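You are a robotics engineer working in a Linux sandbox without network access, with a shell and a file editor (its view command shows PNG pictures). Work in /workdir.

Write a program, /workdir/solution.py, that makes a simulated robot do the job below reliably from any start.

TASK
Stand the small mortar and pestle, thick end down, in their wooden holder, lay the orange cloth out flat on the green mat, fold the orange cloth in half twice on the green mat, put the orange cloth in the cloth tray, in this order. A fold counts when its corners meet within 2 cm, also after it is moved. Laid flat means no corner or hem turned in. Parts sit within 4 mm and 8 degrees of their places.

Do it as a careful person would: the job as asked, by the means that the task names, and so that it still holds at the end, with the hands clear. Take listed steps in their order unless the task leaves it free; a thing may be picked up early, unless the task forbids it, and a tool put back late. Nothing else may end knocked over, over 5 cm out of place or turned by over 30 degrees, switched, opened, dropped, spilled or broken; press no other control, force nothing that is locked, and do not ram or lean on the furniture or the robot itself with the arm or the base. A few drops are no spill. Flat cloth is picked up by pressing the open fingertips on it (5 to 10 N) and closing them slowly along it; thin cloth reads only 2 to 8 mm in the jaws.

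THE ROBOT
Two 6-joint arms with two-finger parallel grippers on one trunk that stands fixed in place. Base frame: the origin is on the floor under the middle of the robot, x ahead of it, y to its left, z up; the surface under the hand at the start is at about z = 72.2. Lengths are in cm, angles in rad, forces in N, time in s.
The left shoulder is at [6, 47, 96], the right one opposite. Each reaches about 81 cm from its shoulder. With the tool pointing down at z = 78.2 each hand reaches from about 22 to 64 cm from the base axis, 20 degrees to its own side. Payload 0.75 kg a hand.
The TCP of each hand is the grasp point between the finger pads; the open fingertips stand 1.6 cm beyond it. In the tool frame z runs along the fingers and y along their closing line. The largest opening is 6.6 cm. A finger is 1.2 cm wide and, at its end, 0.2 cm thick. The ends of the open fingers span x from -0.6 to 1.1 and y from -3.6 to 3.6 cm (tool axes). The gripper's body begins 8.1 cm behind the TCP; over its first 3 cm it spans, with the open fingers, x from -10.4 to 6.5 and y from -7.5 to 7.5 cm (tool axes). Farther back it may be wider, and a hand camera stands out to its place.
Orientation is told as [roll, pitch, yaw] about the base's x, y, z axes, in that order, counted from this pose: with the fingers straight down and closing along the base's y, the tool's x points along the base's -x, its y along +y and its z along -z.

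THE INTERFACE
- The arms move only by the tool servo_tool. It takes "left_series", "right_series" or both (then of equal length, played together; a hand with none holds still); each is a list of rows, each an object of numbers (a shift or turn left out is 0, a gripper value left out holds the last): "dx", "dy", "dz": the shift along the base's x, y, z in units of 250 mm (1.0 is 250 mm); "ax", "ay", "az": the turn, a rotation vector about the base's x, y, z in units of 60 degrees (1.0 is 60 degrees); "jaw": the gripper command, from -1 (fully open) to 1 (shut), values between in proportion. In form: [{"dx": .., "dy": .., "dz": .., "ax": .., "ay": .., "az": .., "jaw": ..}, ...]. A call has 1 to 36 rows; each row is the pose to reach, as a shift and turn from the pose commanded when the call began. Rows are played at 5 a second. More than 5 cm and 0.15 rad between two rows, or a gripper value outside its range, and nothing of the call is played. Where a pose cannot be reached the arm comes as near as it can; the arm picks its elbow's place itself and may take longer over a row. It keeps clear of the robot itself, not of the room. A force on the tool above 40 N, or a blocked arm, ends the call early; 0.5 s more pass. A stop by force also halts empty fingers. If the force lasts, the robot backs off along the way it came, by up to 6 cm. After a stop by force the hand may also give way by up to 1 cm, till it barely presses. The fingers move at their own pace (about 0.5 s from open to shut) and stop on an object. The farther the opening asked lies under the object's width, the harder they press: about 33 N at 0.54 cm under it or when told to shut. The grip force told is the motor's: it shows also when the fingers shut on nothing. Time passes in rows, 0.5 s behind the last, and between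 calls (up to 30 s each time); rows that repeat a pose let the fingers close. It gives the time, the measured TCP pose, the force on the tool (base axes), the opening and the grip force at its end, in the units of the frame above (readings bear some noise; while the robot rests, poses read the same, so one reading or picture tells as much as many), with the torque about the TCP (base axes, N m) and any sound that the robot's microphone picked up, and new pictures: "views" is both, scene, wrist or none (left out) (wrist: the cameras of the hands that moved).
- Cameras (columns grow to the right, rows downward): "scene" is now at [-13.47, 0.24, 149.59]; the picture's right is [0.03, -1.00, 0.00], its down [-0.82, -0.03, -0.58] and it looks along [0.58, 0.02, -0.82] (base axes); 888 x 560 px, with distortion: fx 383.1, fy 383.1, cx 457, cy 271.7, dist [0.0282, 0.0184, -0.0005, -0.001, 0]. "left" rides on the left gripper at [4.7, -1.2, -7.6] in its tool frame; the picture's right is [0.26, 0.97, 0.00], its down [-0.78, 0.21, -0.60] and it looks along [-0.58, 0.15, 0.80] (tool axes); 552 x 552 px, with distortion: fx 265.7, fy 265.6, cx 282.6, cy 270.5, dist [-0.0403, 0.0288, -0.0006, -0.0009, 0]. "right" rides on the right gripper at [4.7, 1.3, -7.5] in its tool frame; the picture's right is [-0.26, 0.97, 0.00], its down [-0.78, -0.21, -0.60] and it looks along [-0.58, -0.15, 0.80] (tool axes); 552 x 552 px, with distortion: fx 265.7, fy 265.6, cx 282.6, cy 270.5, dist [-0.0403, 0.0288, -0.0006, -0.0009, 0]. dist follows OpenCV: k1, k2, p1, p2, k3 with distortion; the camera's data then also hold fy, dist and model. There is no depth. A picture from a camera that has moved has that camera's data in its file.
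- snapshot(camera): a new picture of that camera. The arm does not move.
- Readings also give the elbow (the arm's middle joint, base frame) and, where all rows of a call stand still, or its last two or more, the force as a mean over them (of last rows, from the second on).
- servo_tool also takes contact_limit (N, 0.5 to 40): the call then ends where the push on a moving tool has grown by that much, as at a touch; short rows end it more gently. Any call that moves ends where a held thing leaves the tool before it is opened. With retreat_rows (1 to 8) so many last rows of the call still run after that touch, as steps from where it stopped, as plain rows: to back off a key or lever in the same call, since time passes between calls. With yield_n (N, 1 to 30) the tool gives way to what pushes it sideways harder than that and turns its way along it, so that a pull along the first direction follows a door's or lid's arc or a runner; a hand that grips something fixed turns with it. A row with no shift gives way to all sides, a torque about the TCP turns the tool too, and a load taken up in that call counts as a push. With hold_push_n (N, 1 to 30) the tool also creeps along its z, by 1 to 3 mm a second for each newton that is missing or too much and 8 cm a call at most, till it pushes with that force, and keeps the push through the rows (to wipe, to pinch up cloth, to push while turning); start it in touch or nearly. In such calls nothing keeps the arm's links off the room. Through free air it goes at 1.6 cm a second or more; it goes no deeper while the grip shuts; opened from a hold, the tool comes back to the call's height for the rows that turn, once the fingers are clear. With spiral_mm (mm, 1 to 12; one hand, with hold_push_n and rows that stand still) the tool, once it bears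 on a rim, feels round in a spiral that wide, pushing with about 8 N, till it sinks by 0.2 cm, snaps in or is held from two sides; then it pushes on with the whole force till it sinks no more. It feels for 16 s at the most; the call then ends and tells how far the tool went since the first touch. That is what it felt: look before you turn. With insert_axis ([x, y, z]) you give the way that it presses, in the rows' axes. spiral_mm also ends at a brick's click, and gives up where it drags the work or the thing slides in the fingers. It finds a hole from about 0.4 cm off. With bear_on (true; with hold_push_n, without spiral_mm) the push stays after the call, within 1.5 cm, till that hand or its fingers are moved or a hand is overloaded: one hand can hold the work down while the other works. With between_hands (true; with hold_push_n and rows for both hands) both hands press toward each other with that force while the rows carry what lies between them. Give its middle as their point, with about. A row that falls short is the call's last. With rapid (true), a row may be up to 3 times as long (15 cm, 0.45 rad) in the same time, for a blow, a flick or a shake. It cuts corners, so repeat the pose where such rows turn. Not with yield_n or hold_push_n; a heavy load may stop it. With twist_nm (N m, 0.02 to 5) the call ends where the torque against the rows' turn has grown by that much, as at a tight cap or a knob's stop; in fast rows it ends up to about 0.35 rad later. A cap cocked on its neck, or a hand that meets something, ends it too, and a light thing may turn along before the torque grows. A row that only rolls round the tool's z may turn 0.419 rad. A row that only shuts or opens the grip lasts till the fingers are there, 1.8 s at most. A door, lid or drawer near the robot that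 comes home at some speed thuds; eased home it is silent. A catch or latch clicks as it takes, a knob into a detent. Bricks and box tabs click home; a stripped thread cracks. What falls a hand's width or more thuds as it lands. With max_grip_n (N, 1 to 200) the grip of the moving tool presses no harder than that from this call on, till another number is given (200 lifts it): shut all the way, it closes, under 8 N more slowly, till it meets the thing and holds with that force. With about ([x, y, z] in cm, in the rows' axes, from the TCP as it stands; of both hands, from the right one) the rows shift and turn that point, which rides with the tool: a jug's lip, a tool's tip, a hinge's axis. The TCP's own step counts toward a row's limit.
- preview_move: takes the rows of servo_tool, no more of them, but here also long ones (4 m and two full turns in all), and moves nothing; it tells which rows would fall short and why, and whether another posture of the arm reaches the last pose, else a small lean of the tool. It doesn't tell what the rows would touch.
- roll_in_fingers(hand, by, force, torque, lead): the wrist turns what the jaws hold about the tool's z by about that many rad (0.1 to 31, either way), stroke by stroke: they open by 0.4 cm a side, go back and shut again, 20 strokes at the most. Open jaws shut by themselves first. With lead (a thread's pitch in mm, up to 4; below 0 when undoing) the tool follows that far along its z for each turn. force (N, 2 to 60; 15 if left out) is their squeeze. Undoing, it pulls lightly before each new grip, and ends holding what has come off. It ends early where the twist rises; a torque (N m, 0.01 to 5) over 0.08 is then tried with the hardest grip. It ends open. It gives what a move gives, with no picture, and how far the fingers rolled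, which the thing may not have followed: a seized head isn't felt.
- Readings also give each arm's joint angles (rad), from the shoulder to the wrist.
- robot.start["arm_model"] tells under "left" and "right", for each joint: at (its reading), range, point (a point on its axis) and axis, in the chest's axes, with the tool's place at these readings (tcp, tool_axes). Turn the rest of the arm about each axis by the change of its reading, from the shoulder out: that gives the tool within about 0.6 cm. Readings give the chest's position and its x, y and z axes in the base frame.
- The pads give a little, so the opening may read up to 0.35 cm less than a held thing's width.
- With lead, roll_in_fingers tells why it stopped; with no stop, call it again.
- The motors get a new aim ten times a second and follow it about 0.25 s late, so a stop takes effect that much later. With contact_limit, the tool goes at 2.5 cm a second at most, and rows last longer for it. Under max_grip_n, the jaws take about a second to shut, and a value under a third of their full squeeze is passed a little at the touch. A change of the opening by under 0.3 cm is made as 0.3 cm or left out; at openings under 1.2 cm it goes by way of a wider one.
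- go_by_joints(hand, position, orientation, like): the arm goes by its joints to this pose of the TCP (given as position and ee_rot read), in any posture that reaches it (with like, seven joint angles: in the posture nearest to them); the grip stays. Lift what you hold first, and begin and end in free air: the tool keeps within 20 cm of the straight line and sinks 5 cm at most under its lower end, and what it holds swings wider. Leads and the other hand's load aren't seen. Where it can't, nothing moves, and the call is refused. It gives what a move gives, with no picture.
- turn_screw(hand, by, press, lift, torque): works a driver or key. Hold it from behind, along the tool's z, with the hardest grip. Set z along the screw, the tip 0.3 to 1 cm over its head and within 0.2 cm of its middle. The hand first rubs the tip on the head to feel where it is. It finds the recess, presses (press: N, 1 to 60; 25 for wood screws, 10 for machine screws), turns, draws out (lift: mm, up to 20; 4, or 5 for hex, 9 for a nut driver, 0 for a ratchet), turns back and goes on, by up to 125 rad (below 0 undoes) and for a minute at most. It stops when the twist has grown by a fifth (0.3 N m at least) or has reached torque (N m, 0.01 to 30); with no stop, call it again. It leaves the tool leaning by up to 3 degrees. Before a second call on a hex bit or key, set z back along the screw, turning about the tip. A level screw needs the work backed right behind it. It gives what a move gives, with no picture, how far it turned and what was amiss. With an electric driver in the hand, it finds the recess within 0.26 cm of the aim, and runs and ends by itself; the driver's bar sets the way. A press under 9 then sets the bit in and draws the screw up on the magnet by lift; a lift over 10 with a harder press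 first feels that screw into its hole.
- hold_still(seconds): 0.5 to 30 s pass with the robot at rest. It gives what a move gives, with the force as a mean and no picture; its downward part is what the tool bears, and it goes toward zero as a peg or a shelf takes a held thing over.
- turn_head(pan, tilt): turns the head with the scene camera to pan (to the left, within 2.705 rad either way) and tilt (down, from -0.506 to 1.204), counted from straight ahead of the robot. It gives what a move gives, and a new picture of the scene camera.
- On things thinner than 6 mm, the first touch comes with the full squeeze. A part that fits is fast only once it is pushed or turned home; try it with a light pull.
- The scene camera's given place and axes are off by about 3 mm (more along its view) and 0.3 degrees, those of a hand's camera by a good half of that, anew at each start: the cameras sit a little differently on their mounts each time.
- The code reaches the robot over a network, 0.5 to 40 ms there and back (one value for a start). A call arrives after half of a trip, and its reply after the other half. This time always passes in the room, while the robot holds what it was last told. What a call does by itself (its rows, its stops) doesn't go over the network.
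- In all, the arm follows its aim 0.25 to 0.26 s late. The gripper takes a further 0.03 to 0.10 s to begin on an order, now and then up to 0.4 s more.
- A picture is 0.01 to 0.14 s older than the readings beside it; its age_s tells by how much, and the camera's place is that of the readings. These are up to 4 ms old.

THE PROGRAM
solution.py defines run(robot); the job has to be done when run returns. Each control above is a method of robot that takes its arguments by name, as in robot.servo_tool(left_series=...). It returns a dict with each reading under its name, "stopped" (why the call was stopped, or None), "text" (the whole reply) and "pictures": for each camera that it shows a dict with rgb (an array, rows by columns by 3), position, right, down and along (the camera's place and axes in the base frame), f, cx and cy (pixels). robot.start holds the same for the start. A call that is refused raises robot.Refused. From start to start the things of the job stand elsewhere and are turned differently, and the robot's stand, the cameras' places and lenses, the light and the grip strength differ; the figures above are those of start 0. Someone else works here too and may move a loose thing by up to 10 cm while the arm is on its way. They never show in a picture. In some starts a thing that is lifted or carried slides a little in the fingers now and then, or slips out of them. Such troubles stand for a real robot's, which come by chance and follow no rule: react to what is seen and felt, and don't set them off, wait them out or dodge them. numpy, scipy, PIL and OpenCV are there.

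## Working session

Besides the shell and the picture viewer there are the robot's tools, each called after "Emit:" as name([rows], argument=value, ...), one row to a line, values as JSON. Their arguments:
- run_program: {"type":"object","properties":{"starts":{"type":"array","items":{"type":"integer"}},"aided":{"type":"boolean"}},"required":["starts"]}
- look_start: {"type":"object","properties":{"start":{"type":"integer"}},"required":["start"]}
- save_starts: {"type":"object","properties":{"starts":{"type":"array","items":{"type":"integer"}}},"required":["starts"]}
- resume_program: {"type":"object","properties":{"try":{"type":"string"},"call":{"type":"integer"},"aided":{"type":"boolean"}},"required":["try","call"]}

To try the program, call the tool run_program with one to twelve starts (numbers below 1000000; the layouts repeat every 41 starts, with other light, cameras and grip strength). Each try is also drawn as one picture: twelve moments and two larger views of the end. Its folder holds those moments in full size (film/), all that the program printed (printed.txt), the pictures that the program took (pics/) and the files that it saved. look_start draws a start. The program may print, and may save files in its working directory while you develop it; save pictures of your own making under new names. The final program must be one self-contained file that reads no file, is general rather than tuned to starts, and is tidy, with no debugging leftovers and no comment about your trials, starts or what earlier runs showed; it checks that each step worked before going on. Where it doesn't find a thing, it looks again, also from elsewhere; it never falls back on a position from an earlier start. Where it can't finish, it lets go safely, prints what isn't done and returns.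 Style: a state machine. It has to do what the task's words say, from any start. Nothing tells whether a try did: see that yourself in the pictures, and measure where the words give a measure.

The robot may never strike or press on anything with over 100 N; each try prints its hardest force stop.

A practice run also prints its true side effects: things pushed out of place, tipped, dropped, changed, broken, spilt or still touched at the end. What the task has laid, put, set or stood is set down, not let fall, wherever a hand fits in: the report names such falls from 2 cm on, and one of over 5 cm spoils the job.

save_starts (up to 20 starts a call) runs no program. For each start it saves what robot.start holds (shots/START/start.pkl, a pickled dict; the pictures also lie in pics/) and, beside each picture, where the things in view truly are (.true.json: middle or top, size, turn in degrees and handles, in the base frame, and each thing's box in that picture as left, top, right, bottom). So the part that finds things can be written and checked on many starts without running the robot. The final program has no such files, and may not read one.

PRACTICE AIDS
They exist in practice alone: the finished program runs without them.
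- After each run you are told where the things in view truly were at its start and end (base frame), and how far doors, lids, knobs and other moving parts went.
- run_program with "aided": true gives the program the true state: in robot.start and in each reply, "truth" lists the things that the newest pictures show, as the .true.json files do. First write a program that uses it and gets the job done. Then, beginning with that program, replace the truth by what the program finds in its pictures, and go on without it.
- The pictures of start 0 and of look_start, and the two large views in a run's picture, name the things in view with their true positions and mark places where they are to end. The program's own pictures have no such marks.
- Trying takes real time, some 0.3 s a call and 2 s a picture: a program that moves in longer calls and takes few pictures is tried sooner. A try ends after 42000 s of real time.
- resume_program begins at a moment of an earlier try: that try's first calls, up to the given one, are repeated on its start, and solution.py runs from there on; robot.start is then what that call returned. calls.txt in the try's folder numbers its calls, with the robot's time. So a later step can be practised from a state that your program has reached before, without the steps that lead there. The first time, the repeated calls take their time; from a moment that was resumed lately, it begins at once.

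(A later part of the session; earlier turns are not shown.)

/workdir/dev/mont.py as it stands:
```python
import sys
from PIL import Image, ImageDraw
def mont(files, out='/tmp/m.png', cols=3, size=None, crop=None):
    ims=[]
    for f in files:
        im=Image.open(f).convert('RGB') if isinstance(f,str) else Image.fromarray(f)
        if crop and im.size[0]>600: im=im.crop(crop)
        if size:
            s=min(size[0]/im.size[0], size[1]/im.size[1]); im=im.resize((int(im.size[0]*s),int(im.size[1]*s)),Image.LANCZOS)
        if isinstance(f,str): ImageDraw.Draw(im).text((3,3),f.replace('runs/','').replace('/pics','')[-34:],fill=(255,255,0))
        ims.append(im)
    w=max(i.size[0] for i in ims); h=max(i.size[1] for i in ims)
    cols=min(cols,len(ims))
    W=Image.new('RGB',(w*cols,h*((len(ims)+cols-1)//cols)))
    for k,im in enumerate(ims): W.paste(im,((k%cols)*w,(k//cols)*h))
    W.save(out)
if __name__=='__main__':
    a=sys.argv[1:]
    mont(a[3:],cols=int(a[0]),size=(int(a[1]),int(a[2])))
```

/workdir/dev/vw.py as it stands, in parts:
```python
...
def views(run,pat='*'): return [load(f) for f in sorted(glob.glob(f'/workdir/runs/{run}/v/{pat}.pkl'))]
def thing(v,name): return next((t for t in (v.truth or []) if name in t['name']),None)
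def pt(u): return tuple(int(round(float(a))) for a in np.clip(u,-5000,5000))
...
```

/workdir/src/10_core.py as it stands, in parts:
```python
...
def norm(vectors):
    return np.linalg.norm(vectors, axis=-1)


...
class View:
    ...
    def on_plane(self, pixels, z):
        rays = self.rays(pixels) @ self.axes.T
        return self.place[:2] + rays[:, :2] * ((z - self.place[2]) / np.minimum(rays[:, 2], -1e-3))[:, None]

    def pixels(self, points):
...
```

```bash
cd /workdir; dev/lg '083_start{82,83,87,88,89,90,91,92,93}' '.' 260 2>/dev/null | head -0; for s in 82 83 87 88 89 90 91 92 93; do dev/lg "083_start$s" '.' 300 | awk '/==/{print; p=0} /checkpoint fold_once/{p=1} p' | grep -E '==|PAIRS|checkpoint|slip_out' | sed -E 's/ t=[0-9]+ r=[0-9]+//; s/slip_out.*None/slip/' | cut -c1-150; done
```

```text
== 083_start82
[280] checkpoint fold_once
[295] slip [[41.1, 23.4, 73.2], [42.3, 22.9, 72.3], [40.1, -7.8, 72.3], [40.5, -6.0, 72.4]], 0.51, 73.7
[297] PAIRS [3, 2, 0.4, 1.8, 0.1, 0, 1, -1.2, 0.5, 0.9] 1.8
[308] PAIRS [3, 2, 0.3, 1.7, 0.1, 0, 1, -1.3, 0.6, 0.6] 1.7
[312] checkpoint fold_again
[318] PAIRS [3, 2, -1.6, 0.3, 0.2, 0, 1, -0.4, -1.1, 0.6] 1.6
== 083_start83
[239] checkpoint fold_once
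[271] slip [[41.8, -9.3, 72.3], [42.3, -7.8, 73.0], [40.2, 22.2, 72.5], [41.4, 21.8, 72.3]], 0.52, 73.6
[273] PAIRS [2, 3, -1.2, 0.4, 0.2, 1, 0, 0.5, 1.5, 0.7] 1.7
[284] PAIRS [2, 3, -1.1, 0.4, 0.1, 1, 0, 0.5, 1.5, 0.7] 1.7
[288] checkpoint fold_again
[294] PAIRS [2, 3, -0.5, -1.0, 0.1, 1, 0, -1.2, 0.4, 0.8] 1.5
== 083_start87
[283] checkpoint fold_once
[302] slip [[40.2, -21.2, 72.3], [40.6, -20.3, 73.5], [41.1, 9.6, 73.0], [41.1, 9.6, 72.8]], 0.51, 73.9
[304] PAIRS [2, 3, 0.0, 0.0, 0.2, 1, 0, 0.4, 0.9, 1.2] 1.6
[315] PAIRS [2, 3, 0.0, -0.1, 0.2, 1, 0, 1.1, 0.3, 1.0] 1.5
[319] checkpoint fold_again
[325] PAIRS [2, 3, -0.1, -0.1, 0.2, 1, 0, -0.3, 0.9, 1.1] 1.5
[353] slip [[41.2, 7.6, 72.3], [41.0, 8.9, 72.9], [42.4, 8.1, 72.3], [42.0, 8.5, 72.8]], 0.26, 74.5
[355] PAIRS [2, 0, 1.2, 0.5, 0.0, 3, 0, 0.8, 0.9, 0.5, 1, 0, -0.2, 1.3, 0.6] 1.7
[361] PAIRS [2, 0, 1.2, 0.4, 0.0, 3, 0, 0.7, 0.9, 0.3, 1, 0, -0.1, 1.2, 0.4] 1.6
[364] checkpoint put_in_tray
[382] PAIRS [2, 0, 0.6, 1.3, 0.1, 3, 0, 0.1, 1.0, 0.4, 1, 0, -0.7, 0.1, 0.6] 1.8
== 083_start88
[261] checkpoint fold_once
[275] slip [[41.8, -11.1, 72.3], [41.2, 19.3, 72.5], [40.8, 19.6, 72.8], [41.9, -11.3, 73.2]], 0.5, 73.5
[277] PAIRS [2, 1, -0.4, 0.3, 0.3, 3, 0, 0.1, -0.2, 0.9] 0.9
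[283] PAIRS [2, 1, -0.4, 0.2, 0.3, 3, 0, 0.1, -0.2, 0.9] 0.9
[287] checkpoint fold_again
[293] PAIRS [2, 1, -0.5, -0.4, 0.2, 3, 0, 0.2, 0.1, 1.1] 1.1
== 083_start89
[234] checkpoint fold_once
[255] slip [[43.2, -7.5, 73.5], [42.8, -8.2, 72.3], [42.3, 23.0, 72.8], [41.2, 22.6, 73.5]], 0.51, 73.7
[257] PAIRS [0, 1, 0.4, 0.7, 1.2, 3, 2, -1.1, -0.4, 0.7] 1.4
[268] PAIRS [0, 1, 0.5, 0.6, 0.7, 3, 2, -0.5, 0.1, 0.6] 1.0
[272] checkpoint fold_again
[278] PAIRS [0, 1, -0.6, 0.5, 0.7, 3, 2, -0.2, -0.5, 0.5] 1.0
[309] slip [[40.8, 8.4, 72.3], [41.6, 7.9, 72.3], [41.8, 7.7, 72.5], [42.8, 6.4, 72.3]], 0.27, 74.6
[311] PAIRS [1, 0, 0.8, -0.5, 0.0, 3, 0, 2.0, -2.0, 0.0, 2, 0, 1.0, -0.7, 0.2] 2.8
[317] PAIRS [3, 1, 1.2, -1.1, 0.0, 0, 1, -0.8, 0.5, 0.1, 2, 1, 0.2, 0.1, 0.5] 2.6
[320] checkpoint put_in_tray
[338] PAIRS [3, 1, 1.3, 1.1, 0.0, 0, 1, -0.4, -0.6, 0.1, 2, 1, 0.5, 0.6, 0.6] 2.4
== 083_start90
[220] checkpoint fold_once
[240] slip [[42.4, -7.2, 72.5], [43.2, -7.3, 72.3], [42.0, 23.9, 72.4], [41.6, 23.9, 73.5]], 0.51, 73.6
[242] PAIRS [0, 1, -0.8, 0.1, 0.2, 3, 2, -0.4, 0.0, 1.1] 1.2
[253] PAIRS [0, 1, -0.8, 0.0, 0.2, 3, 2, -0.3, 0.0, 0.6] 0.8
[257] checkpoint fold_again
[263] PAIRS [0, 1, 0.0, -0.9, 0.2, 3, 2, -0.1, -0.3, 0.5] 0.9
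[269] PAIRS [0, 1, -0.1, -0.9, 0.2, 3, 2, -0.1, -0.3, 0.5] 0.9
[297] slip [[40.5, 8.9, 72.5], [40.6, 9.6, 72.3], [41.0, 8.8, 72.7], [41.7, 8.8, 72.6]], 0.27, 74.3
[299] PAIRS [0, 1, -0.1, -0.7, 0.2, 3, 1, 1.1, -0.8, 0.3, 2, 1, 0.4, -0.8, 0.4] 1.4
[305] PAIRS [0, 1, -0.1, -0.7, 0.2, 3, 1, 1.1, -0.7, 0.2, 2, 1, 0.6, -0.5, 0.4] 1.3
[308] checkpoint put_in_tray
[326] PAIRS [0, 1, 0.7, 0.1, 0.1, 3, 1, 0.9, 1.1, 0.3, 2, 1, 0.7, 0.6, 0.4] 1.5
== 083_start91
[297] checkpoint fold_once
[316] slip [[41.5, -6.6, 72.9], [41.4, -6.9, 72.8], [41.2, 24.2, 72.3], [41.1, 23.5, 73.3]], 0.5, 73.8
[318] PAIRS [0, 1, 0.1, 0.3, 0.1, 3, 2, -0.1, -0.7, 1.0] 1.2
[329] PAIRS [0, 1, 0.1, 0.4, 0.1, 3, 2, 0.5, -0.1, 0.9] 1.0
[333] checkpoint fold_again
[339] PAIRS [0, 1, -0.4, 0.2, 0.1, 3, 2, -0.1, 0.5, 0.9] 1.0
[370] slip [[40.1, 9.8, 72.6], [40.5, 9.7, 72.5], [40.9, 8.9, 72.9], [41.4, 9.2, 72.3]], 0.27, 74.3
[372] PAIRS [1, 3, -0.9, 0.5, 0.2, 0, 3, -1.3, 0.6, 0.3, 2, 3, -0.5, -0.3, 0.6] 1.5
[378] PAIRS [1, 3, -1.0, 0.4, 0.2, 0, 3, -1.4, 0.5, 0.3, 2, 3, -0.5, -0.2, 0.5] 1.5
[381] checkpoint put_in_tray
[399] PAIRS [3, 1, 0.9, 1.2, 0.0, 0, 1, 0.0, -0.2, 0.2, 2, 1, 0.8, 0.7, 0.4] 1.7
== 083_start92
[239] checkpoint fold_once
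[265] slip [[38.6, -10.2, 72.8], [39.1, -9.9, 72.5], [41.4, 21.1, 73.3], [43.8, 19.3, 72.5]], 0.51, 73.9
[267] PAIRS [0, 1, -0.5, -0.3, 0.3, 2, 3, -2.4, 1.8, 0.8] 3.1
[278] PAIRS [1, 0, 0.4, 0.6, 0.1, 2, 3, -2.5, 1.8, 0.9] 3.2
[282] checkpoint fold_again
[288] PAIRS [1, 0, -0.7, 0.5, 0.1, 2, 3, -1.4, -2.4, 0.5] 2.8
[317] slip [[41.6, 6.9, 72.3], [40.8, 7.3, 72.3], [41.3, 4.4, 75.2], [41.5, 6.9, 74.6]], 0.26, 75.2
[319] PAIRS [0, 1, 0.8, -0.4, 0.1, 2, 1, 0.9, -2.6, 0.5, 3, 1, 0.9, 0.0, 0.5] 2.8
[325] PAIRS [0, 1, 0.9, -0.5, 0.1, 2, 1, 0.9, -2.5, 0.5, 3, 1, 0.9, -0.1, 0.5] 2.7
[328] checkpoint put_in_tray
[346] PAIRS [0, 1, 0.4, 0.9, 0.2, 2, 1, 1.8, 1.4, 0.4, 3, 1, -0.1, 1.2, 0.6] 2.3
== 083_start93
[321] checkpoint fold_once
[334] slip [[41.0, 20.2, 72.3], [43.2, -10.9, 72.6], [42.7, -10.9, 72.7], [40.7, 19.8, 72.5]], 0.51, 73.4
[336] PAIRS [3, 0, -0.3, -0.4, 0.2, 2, 1, -0.5, 0.0, 0.1] 0.5
[347] PAIRS [3, 0, -0.1, -0.3, 0.2, 2, 1, -0.3, 0.0, 0.2] 0.4
[351] checkpoint fold_again
[357] PAIRS [3, 0, 0.2, -0.2, 0.2, 2, 1, 0.0, -0.3, 0.1] 0.3
[385] slip [[42.0, 8.3, 73.1], [41.3, 8.6, 72.3], [41.3, 8.2, 72.6], [42.7, 7.9, 72.9]], 0.26, 74.2
[387] PAIRS [2, 1, 0.0, -0.4, 0.3, 3, 1, 1.4, -0.7, 0.6, 0, 1, 0.7, -0.3, 0.8] 1.7
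[393] PAIRS [2, 1, 0.0, -0.4, 0.3, 3, 1, 1.4, -0.7, 0.7, 0, 1, 0.8, -0.2, 0.8] 1.7
[396] checkpoint put_in_tray
[414] PAIRS [2, 1, 0.5, 0.0, 0.3, 3, 1, 1.1, 1.3, 0.7, 0, 1, 0.7, 1.0, 0.8] 1.8
```

```bash
cd /workdir
for s in 82 83 87 88 89 90 91 92 93; do dev/lg "083_start$s" 'corner pictures' 30 | tr '\n' ' '; echo; done; cat dev/vw.py dev/t2.py
```

```text
== 083_start82 [311 t=524 r=1600] corner pict 
== 083_start83 [287 t=414 r=880] corner pictu 
== 083_start87 [318 t=518 r=1224] corner pict [363 t=609 r=1572] corner pict 
== 083_start88 [286 t=407 r=959] corner pictu 
== 083_start89 [271 t=408 r=1032] corner pict [319 t=498 r=1347] corner pict 
== 083_start90 [256 t=397 r=903] corner pictu [307 t=497 r=1212] corner pict 
== 083_start91 [332 t=539 r=1311] corner pict [380 t=630 r=1620] corner pict 
== 083_start92 [281 t=437 r=1059] corner pict [327 t=521 r=1364] corner pict 
== 083_start93 [350 t=593 r=1559] corner pict [395 t=678 r=1797] corner pict 
import sys,pickle,glob,os
sys.path.insert(0,'/workdir/dev')
from sol import *
import sol
from mont import mont
np.set_printoptions(precision=2, suppress=True, linewidth=200)
def load(f):
    d=pickle.load(open(f,'rb')); v=View.__new__(View); v.__dict__.update(d)
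    v.rgb=np.ascontiguousarray(cv2.imdecode(d['rgb'],1)[...,::-1]); v.name=f.split('runs/')[-1].replace('/v/',' ').replace('.pkl','').replace('start','s'); return v
def views(run,pat='*'): return [load(f) for f in sorted(glob.glob(f'/workdir/runs/{run}/v/{pat}.pkl'))]
def thing(v,name): return next((t for t in (v.truth or []) if name in t['name']),None)
def pt(u): return tuple(int(round(float(a))) for a in np.clip(u,-5000,5000))
def shown(v,im=None,mark=True):
    im=v.rgb.copy() if im is None else im
    t=thing(v,'orange cloth')
    if t and mark:
        for i,u in enumerate(v.pixels(t['own_corners'])): cv2.circle(im,pt(u),2 if v.tool is None else 4,[(255,0,0),(0,0,255),(255,255,255),(255,0,255)][i],1)
    if v.tool is None:
        c=v.pixels([40,0,84]); r=v.focal[0]*0.42
        im=cv2.getRectSubPix(im,(int(2*r),int(2*r)),tuple(map(float,c))); im=cv2.resize(im,(552,552),interpolation=cv2.INTER_CUBIC)
    cv2.putText(im,v.name,(4,540),0,0.7,(255,255,0),2); return im
class _U(pickle.Unpickler):
    def persistent_load(s,k): return None if k in('SPY','NOTHING') else getattr(sol,k)
def ck(run,n): return _U(open(glob.glob(f'/workdir/runs/{run}/ck/{n:03d}.pkl')[0],'rb')).load()
if __name__=='__main__':
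    cols,size=int(sys.argv[1]),int(sys.argv[2])
    vs=[v for a in sys.argv[3:] for v in views(*a.split(':'))]
    mont([shown(v) for v in vs],cols=cols,size=(size,size))
from vw import *
def crop(v):
    if v.tool is not None: return np.ascontiguousarray(shown(v)[::-1,::-1][100:452])
    return np.ascontiguousarray(shown(v)[130:482])
mont([crop(v) for a in sys.argv[1:] for v in views(*a.split(':'))],cols=4)
```

```bash
cd /workdir/dev; cat > t3.py <<'E'
from vw import *
ims=[]
for s,ns in [(82,(309,310)),(83,(285,286)),(87,(316,317,362)),(88,(284,285)),(89,(269,270,318)),(90,(254,255,306)),(91,(330,331,379)),(92,(279,280,326)),(93,(348,349,394))]:
    for n in ns:
        v=[x for k in (n,n+1) for x in views(f'083_start{s}',f'{k:03d}_*') if x.tool is not None]
        if not v: print('none',s,n); continue
        v=v[0] if len(v)==1 or True else v
        t=np.array(thing(v,'orange cloth')['own_corners'])
        c=t[np.argmin(norm(t[:,:2]-v.tool[0][:2]))][:2]
        u=np.linspace(4,-4,320); g=np.stack(np.broadcast_arrays(c[0]-1+u[:,None],c[1]+u[None,:],72.5),-1)
        p=v.pixels(g).astype(np.float32); im=cv2.remap(v.rgb,p[...,0],p[...,1],cv2.INTER_CUBIC)
        for q in t:
            w=v.on_plane(v.pixels(q),72.5)[0]
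            cv2.circle(im,pt(((4-(w[1]-c[1]))*40,(4-(w[0]-c[0]+1))*40)),3,(0,0,255),1)
        cv2.putText(im,v.name[4:],(4,312),0,0.5,(255,255,0),1); ims.append(im)
mont(ims,cols=6,size=(320,320))
E
python3 t3.py; ls ../runs/083_start93/v | tail -22 | tr '\n' ' '
```

```text
324_right.pkl 330_left.pkl 331_right.pkl 336_scene.pkl 347_scene.pkl 349_right.pkl 350_left.pkl 357_scene.pkl 359_right.pkl 366_left.pkl 368_left.pkl 370_left.pkl 378_left.pkl 380_left.pkl 381_right.pkl 387_scene.pkl 393_scene.pkl 395_left.pkl 397_scene.pkl 403_scene.pkl 405_right.pkl 414_scene.pkl 
```

View /tmp/m.png

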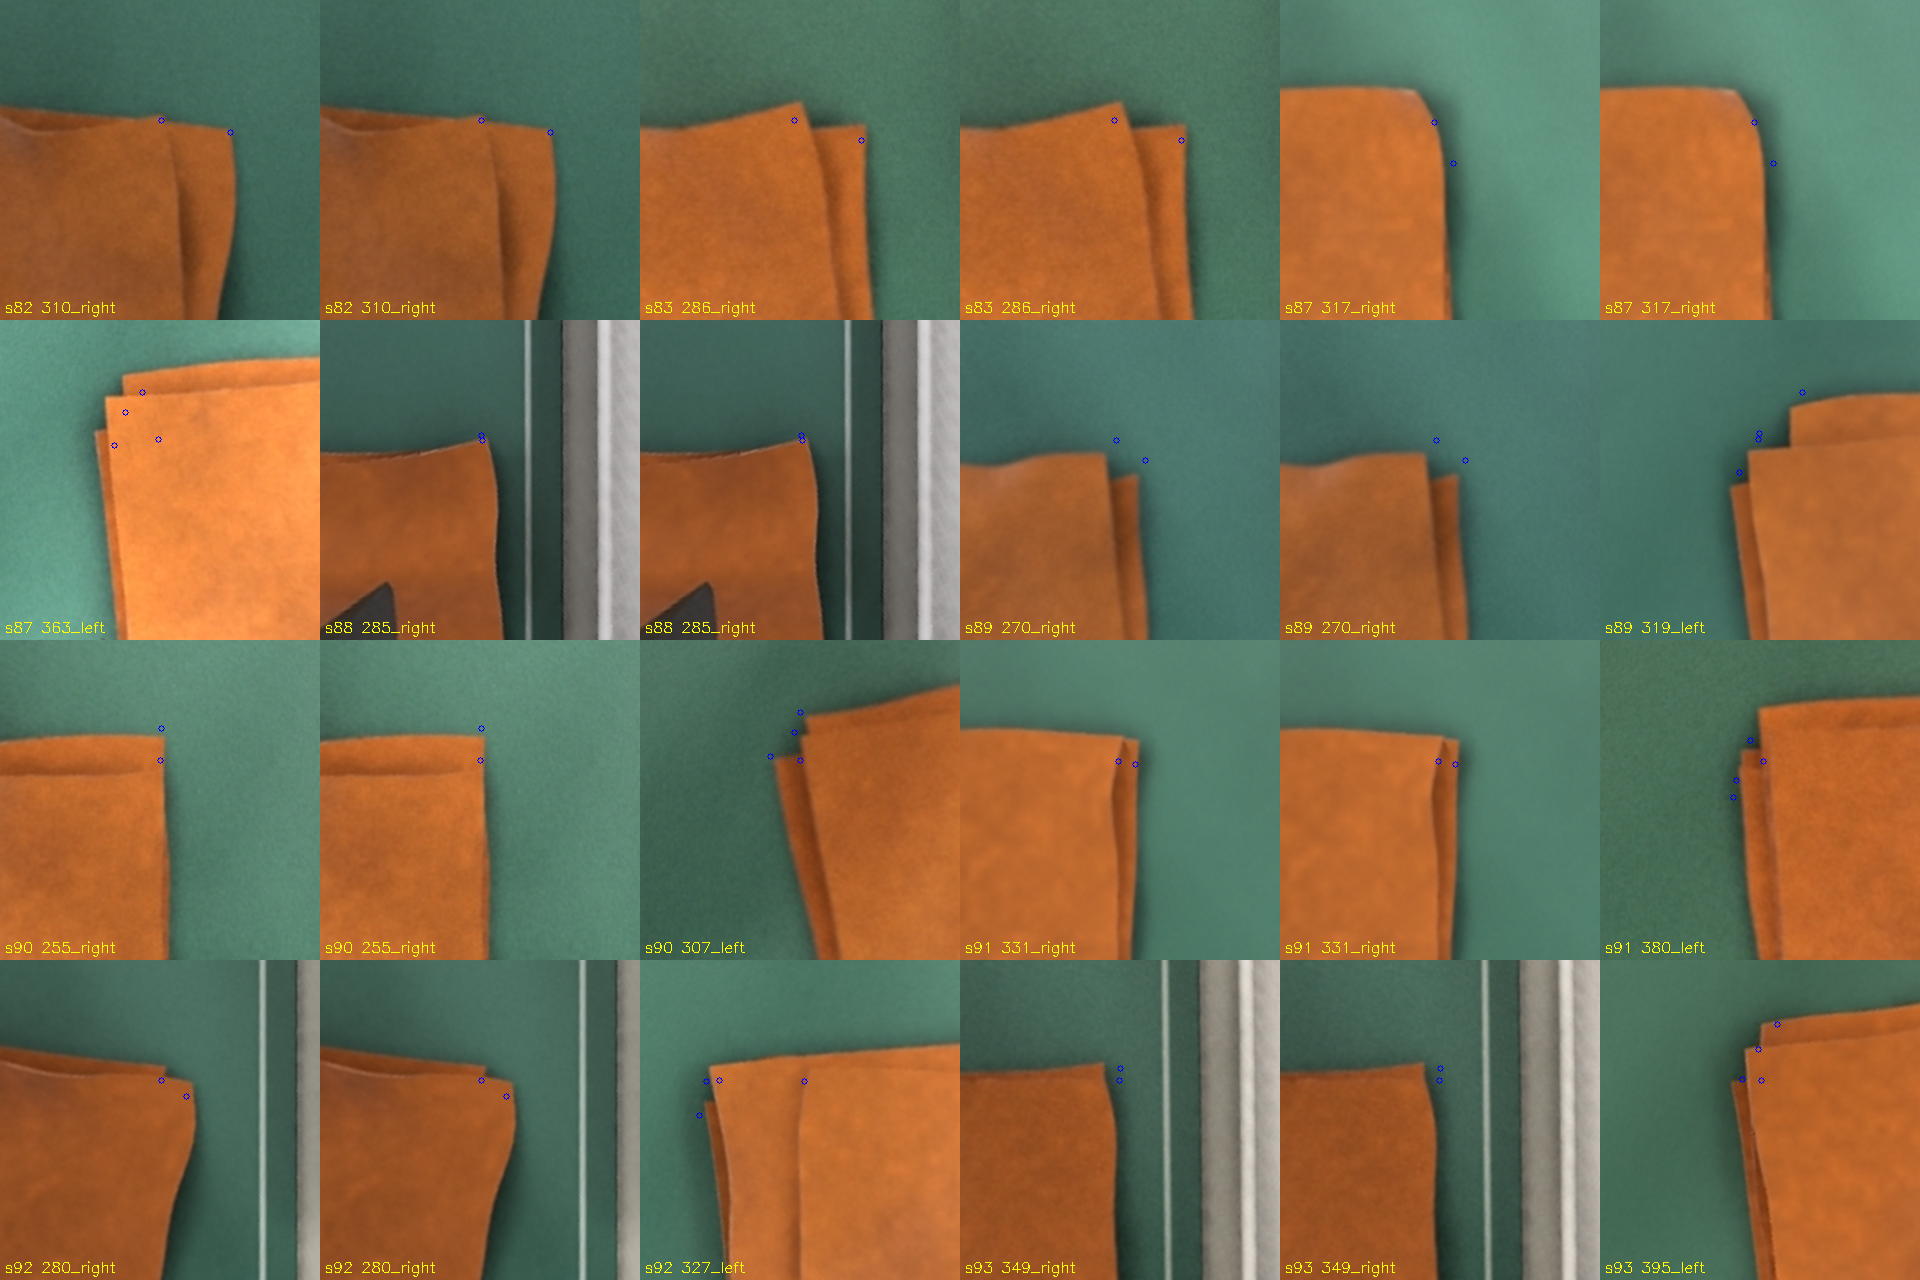

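```bash
cd /workdir/dev; python3 t2.py '083_start82:3[23]*left' '083_start83:3[01]*left' '083_start93:3[67]*left' '083_start90:2[789]*left'
```

```text
(no output)
```

View /tmp/m.png

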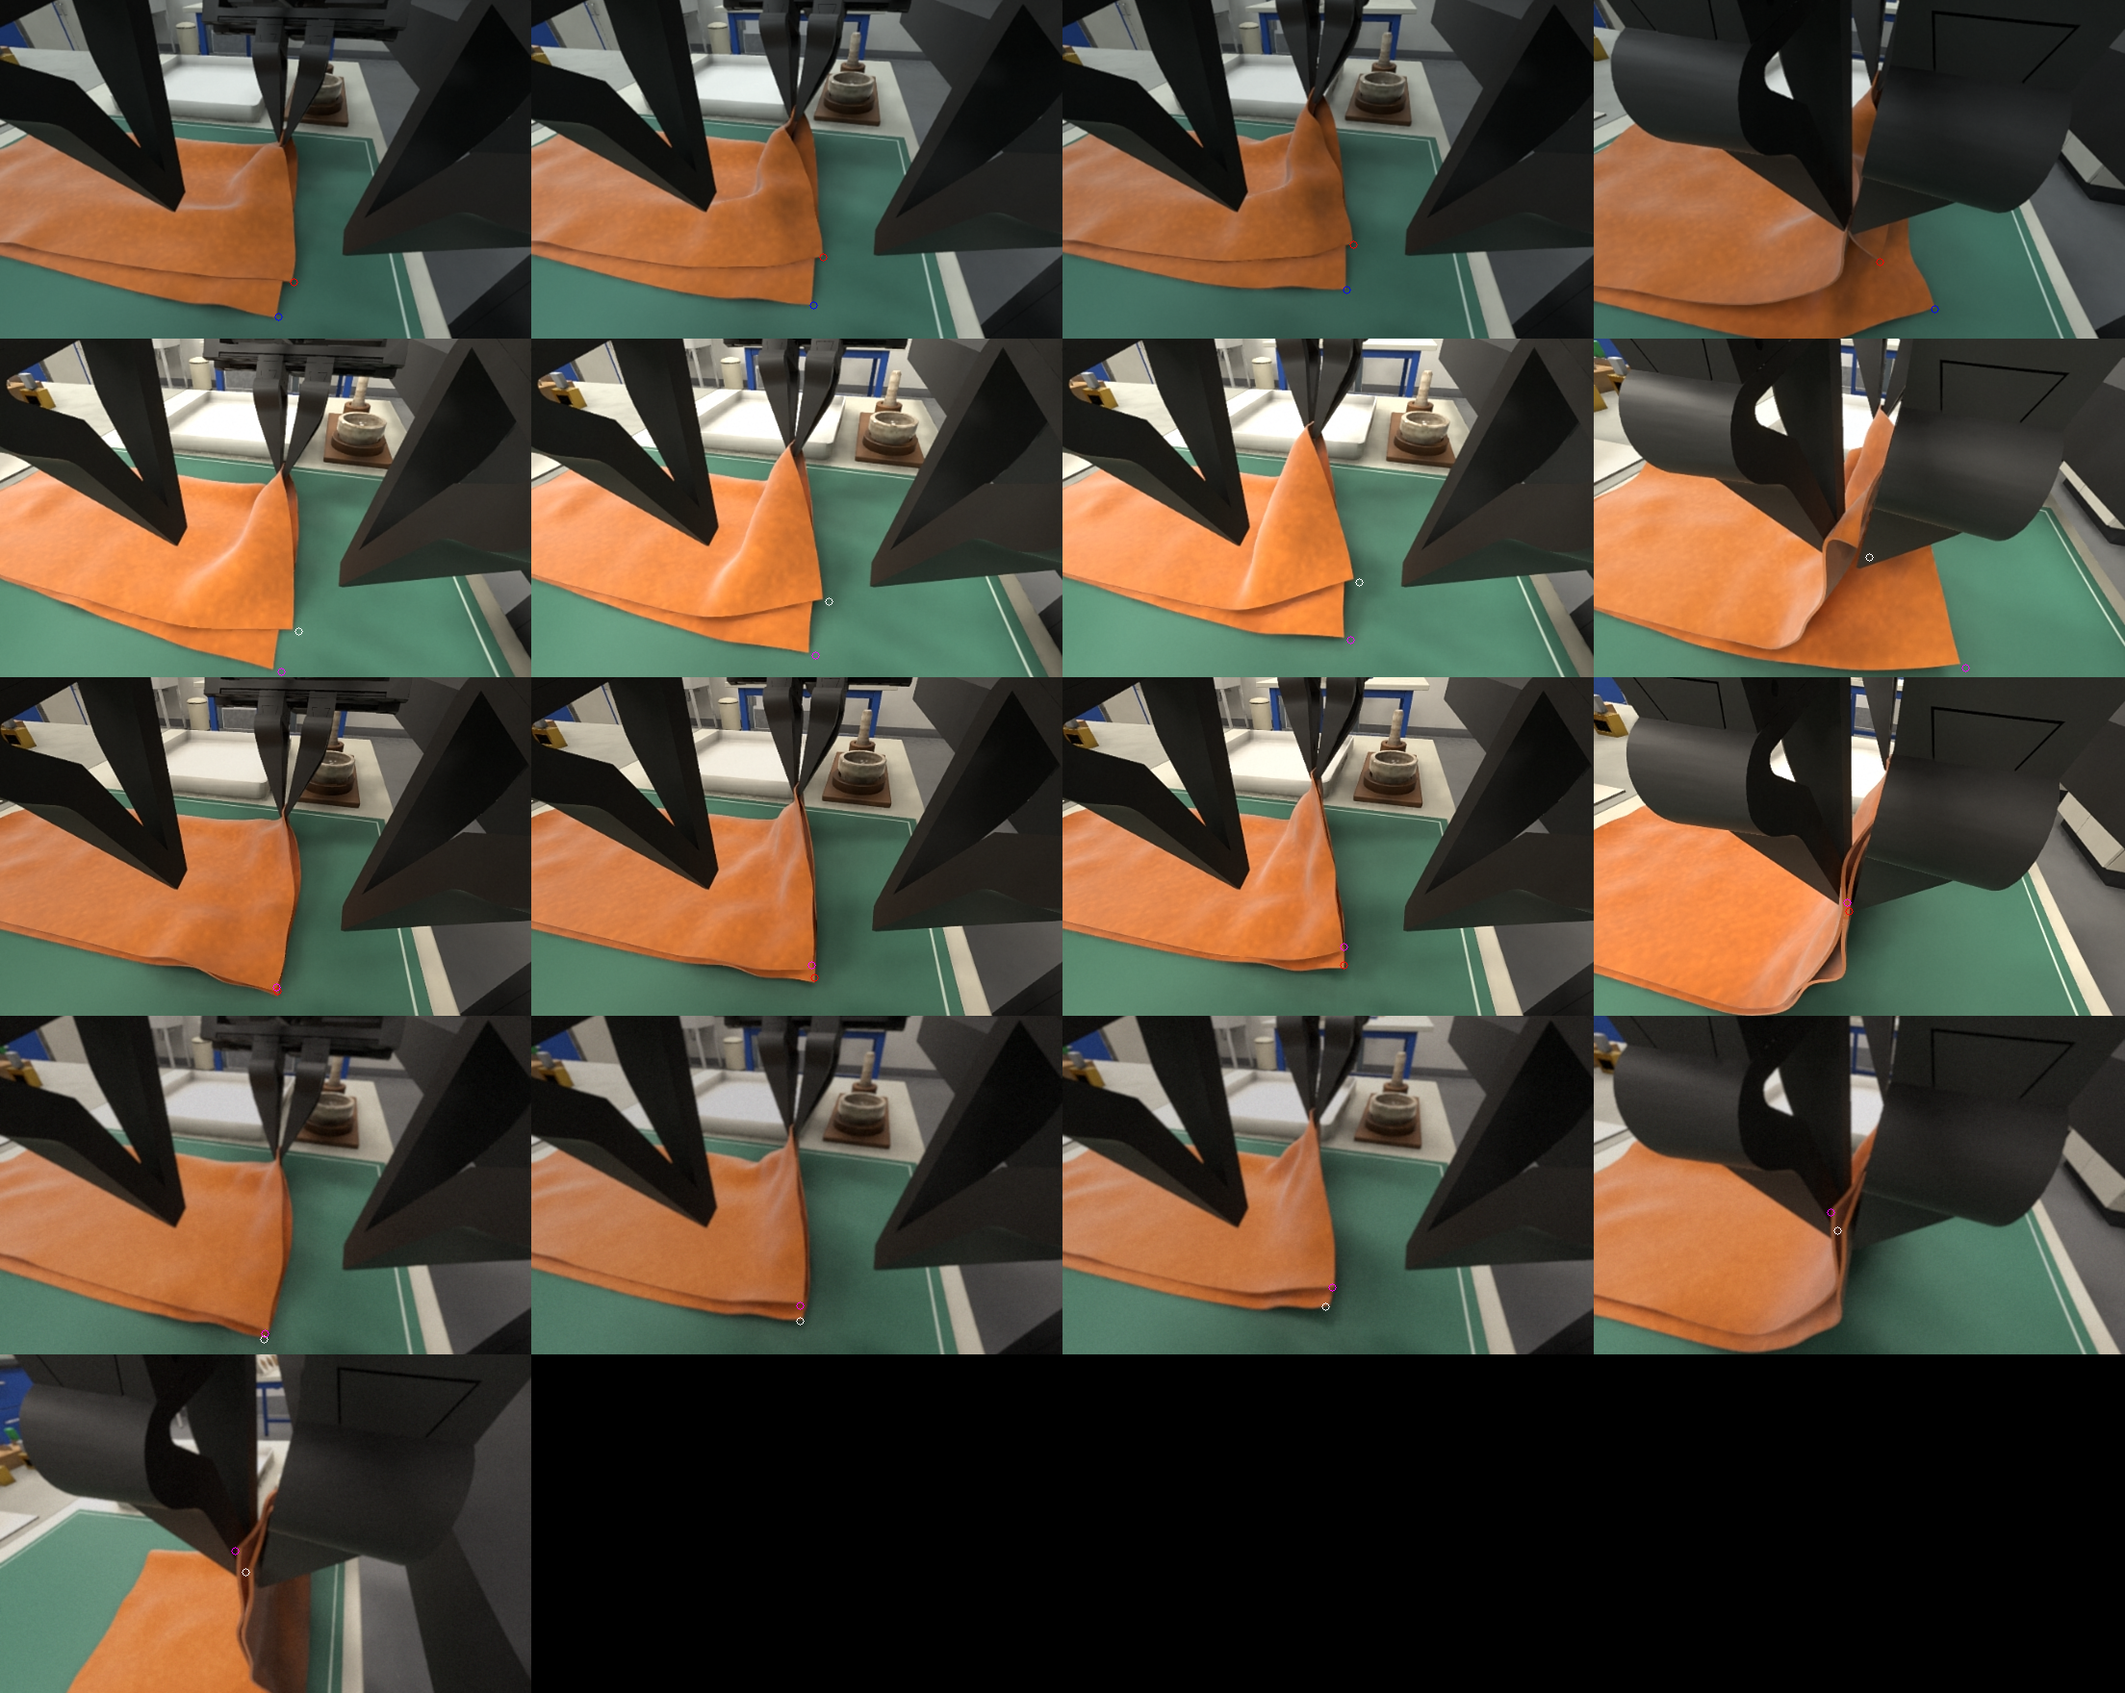

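```bash
cd /workdir; for s in 82 83 92 87 89 90; do dev/lg "083_start$s" '.' 330 | awk '/==/{print; p=0} /checkpoint centre/{p=1} /checkpoint fold_again/{p=0} p' | grep -E '==|LOOK|tip_near|take_h|carry|slip_out|work_f' | awk '/==/{print;next} /LOOK/&&!t{l=$0;next} /take_h/{t=1; print l} /tip_near/&&!t{print;next} t&&!d{print} /slip_out/{d=1}' | sed -E 's/ t=[0-9]+ r=[0-9]+//; s/-> None//; s/, / /g' | cut -c1-220; done
```

```text
== 083_start82
[282] tip_near [28.83 24.61] -> [29.01 24.68] 
[283] tip_near [26.91 -6.97] -> [26.85 -6.65] 

[287] take_hems ['P' 'l' [30.11 22.71] [-1.0 0.06] 0.06 1 'P' 'r' [28.23 -4.83] [-1.0 0.06] 0.06 1]  
[288] carry  ['l' 0.19 0 [0.7 -0.0 -0.9] 'r' 0.21 3 [1.0 0.3 -1.7]]
[289] tip_near [42.82 23.64] -> [41.95 22.91] 
[290] tip_near [40.42 -7.67] -> [39.88 -8.15] 
[291] carry  ['l' 0.17 0 [0.8 -0.1 -0.9] 'r' 0.19 3 [1.1 -0.1 -1.7]]
[295] slip_out ['left' 'right'] [1.0 -0.08]  [[41.1 23.4 73.2] [42.3 22.9 72.3] [40.1 -7.8 72.3] [40.5 -6.0 72.4]] 0.51 73.7
== 083_start83
[259] tip_near [26.5 21.73] -> [26.85 21.97] 
[260] tip_near [27.14 -9.7] -> [27.04 -9.74] 
[257] LOOK 988 [[31.29 31.37 31.64 31.43] [-0.44 -0.32 -0.34 -0.4]] [[58.1 -9.4 72.2] [26.8 -9.5 72.3] [26.3 22.0 72.3] [57.8 21.7 72.1]] 1.0 72.9
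[264] take_hems ['P' 'l' [28.08 20.09] [-1.0 -0.02] 0.06 1 'P' 'r' [28.3 -7.81] [-1.0 -0.02] 0.06 1]  
[265] carry  ['l' 0.21 2 [0.7 -0.4 -0.1] 'r' 0.19 1 [0.5 0.4 -1.7]]
[266] tip_near [41.68 21.99] -> [41.74 21.43] 
[267] tip_near [41.64 -9.72] -> [42.53 -9.6] 
[268] carry  ['l' 0.2 2 [1.0 -0.3 -0.6] 'r' 0.19 1 [0.6 0.2 -1.4]]
[271] slip_out ['left' 'right'] [1.0 -0.0]  [[41.8 -9.3 72.3] [42.3 -7.8 73.0] [40.2 22.2 72.5] [41.4 21.8 72.3]] 0.52 73.6
== 083_start92
[253] tip_near [28.31 23.29] -> [28.68 23.32] 
[254] tip_near [26.68 -8.15] -> [26.78 -8.14] 
[251] LOOK 979 [[31.27 31.29 31.15 31.48] [-0.36 -0.32 -0.19 -0.83]] [[26.3 -8.2 72.3] [57.7 -10.1 72.4] [58.6 21.0 73.4] [27.9 23.4 73.1]] 1.0 73.4
[258] take_hems ['P' 'l' [29.56 21.37] [-1.0 0.05] 0.06 1 'P' 'r' [28.05 -6.31] [-1.0 0.05] 0.06 1]  
[259] carry  ['l' 0.17 3 [1.0 -0.3 -1.9] 'r' 0.23 0 [0.7 0.5 -1.2]]
[260] tip_near [42.85 22.45] -> [42.65 21.04] 
[261] tip_near [40.74 -9.0] -> [39.24 -9.77] 
[262] carry  ['l' 0.15 3 [0.9 -0.2 -1.7] 'r' 0.2 0 [0.8 0.2 -1.0]]
[265] slip_out ['left' 'right'] [1.0 -0.06]  [[38.6 -10.2 72.8] [39.1 -9.9 72.5] [41.4 21.1 73.3] [43.8 19.3 72.5]] 0.51 73.9
== 083_start87
[291] tip_near [26.36 10.89] -> [26.36 10.76] 
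[292] tip_near [26.36 -20.83] -> [26.66 -20.78] 
[289] LOOK 985 [[31.58 30.9 31.62 31.71] [-0.77 -0.93 -0.13 -0.5]] [[57.0 -20.2 72.2] [26.0 -20.8 72.3] [26.1 10.4 72.3] [56.8 10.2 73.5]] 0.98 73.5
[296] take_hems ['P' 'l' [27.66 8.86] [-1.0 -0.0] 0.06 1 'P' 'r' [27.96 -18.88] [-1.0 -0.0] 0.06 1]  
[297] carry  ['l' 0.17 2 [0.0 -0.4 -1.0] 'r' 0.22 1 [0.9 0.7 -0.1]]
[298] tip_near [41.46 10.89] -> [41.99 9.86] 
[299] tip_near [41.73 -20.65] -> [41.22 -20.51] 
[300] carry  ['l' 0.17 2 [-0.0 -0.4 -0.8] 'r' 0.2 1 [1.1 0.4 0.4]]
[302] slip_out ['left' 'right'] [1.0 0.01]  [[40.2 -21.2 72.3] [40.6 -20.3 73.5] [41.1 9.6 73.0] [41.1 9.6 72.8]] 0.51 73.9
== 083_start89
[242] tip_near [26.83 21.76] -> [26.83 21.69] 
[243] tip_near [27.3 -9.66] -> [27.35 -9.83] 
[240] LOOK 985 [[31.41 31.1 31.86 31.43] [-0.87 -0.28 -0.04 -0.57]] [[27.8 -9.9 73.1] [59.0 -9.1 72.3] [58.6 22.0 72.9] [27.4 21.4 72.3]] 1.0 73.5
[247] take_hems ['P' 'l' [28.15 19.81] [-1.0 -0.01] 0.06 1 'P' 'r' [28.71 -7.91] [-1.0 -0.01] 0.06 1]  
[248] carry  ['l' 0.24 3 [0.7 0.4 0.1] 'r' 0.12 0 [1.7 -0.3 -1.4]]
[249] tip_near [41.25 22.01] -> [41.83 22.91] 
[250] tip_near [41.86 -9.5] -> [42.29 -8.05] 
[251] carry  ['l' 0.24 3 [0.6 0.3 -0.4] 'r' 0.12 0 [1.8 -0.2 -1.7]]
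[255] slip_out ['left' 'right'] [1.0 0.02]  [[43.2 -7.5 73.5] [42.8 -8.2 72.3] [42.3 23.0 72.8] [41.2 22.6 73.5]] 0.51 73.7
== 083_start90
[228] tip_near [27.66 22.53] -> [28.07 22.57] 
[229] tip_near [26.97 -9.3] -> [26.99 -8.9] 
[226] LOOK 988 [[31.49 31.22 31.1 31.83] [-0.45 -0.43 -0.22 -0.71]] [[27.2 -9.0 72.3] [58.7 -9.1 72.3] [59.0 21.8 72.5] [28.2 22.7 72.5]] 0.99 73.2
[233] take_hems ['P' 'l' [29.14 20.64] [-1.0 0.02] 0.06 1 'P' 'r' [28.34 -7.03] [-1.0 0.02] 0.06 1]  
[234] carry  ['l' 1.09 3 [0.7 -0.4 -1.2] 'r' 0.19 0 [2.2 -0.0 -0.3]]
[235] tip_near [41.96 22.42] -> [41.78 24.01] 
[236] tip_near [41.42 -9.06] -> [42.96 -7.27] 
[237] carry  ['l' 1.04 3 [0.7 -0.4 -1.4] 'r' 0.17 0 [2.2 -0.4 -0.2]]
[240] slip_out ['left' 'right'] [1.0 -0.01]  [[42.4 -7.2 72.5] [43.2 -7.3 72.3] [42.0 23.9 72.4] [41.6 23.9 73.5]] 0.51 73.6
```

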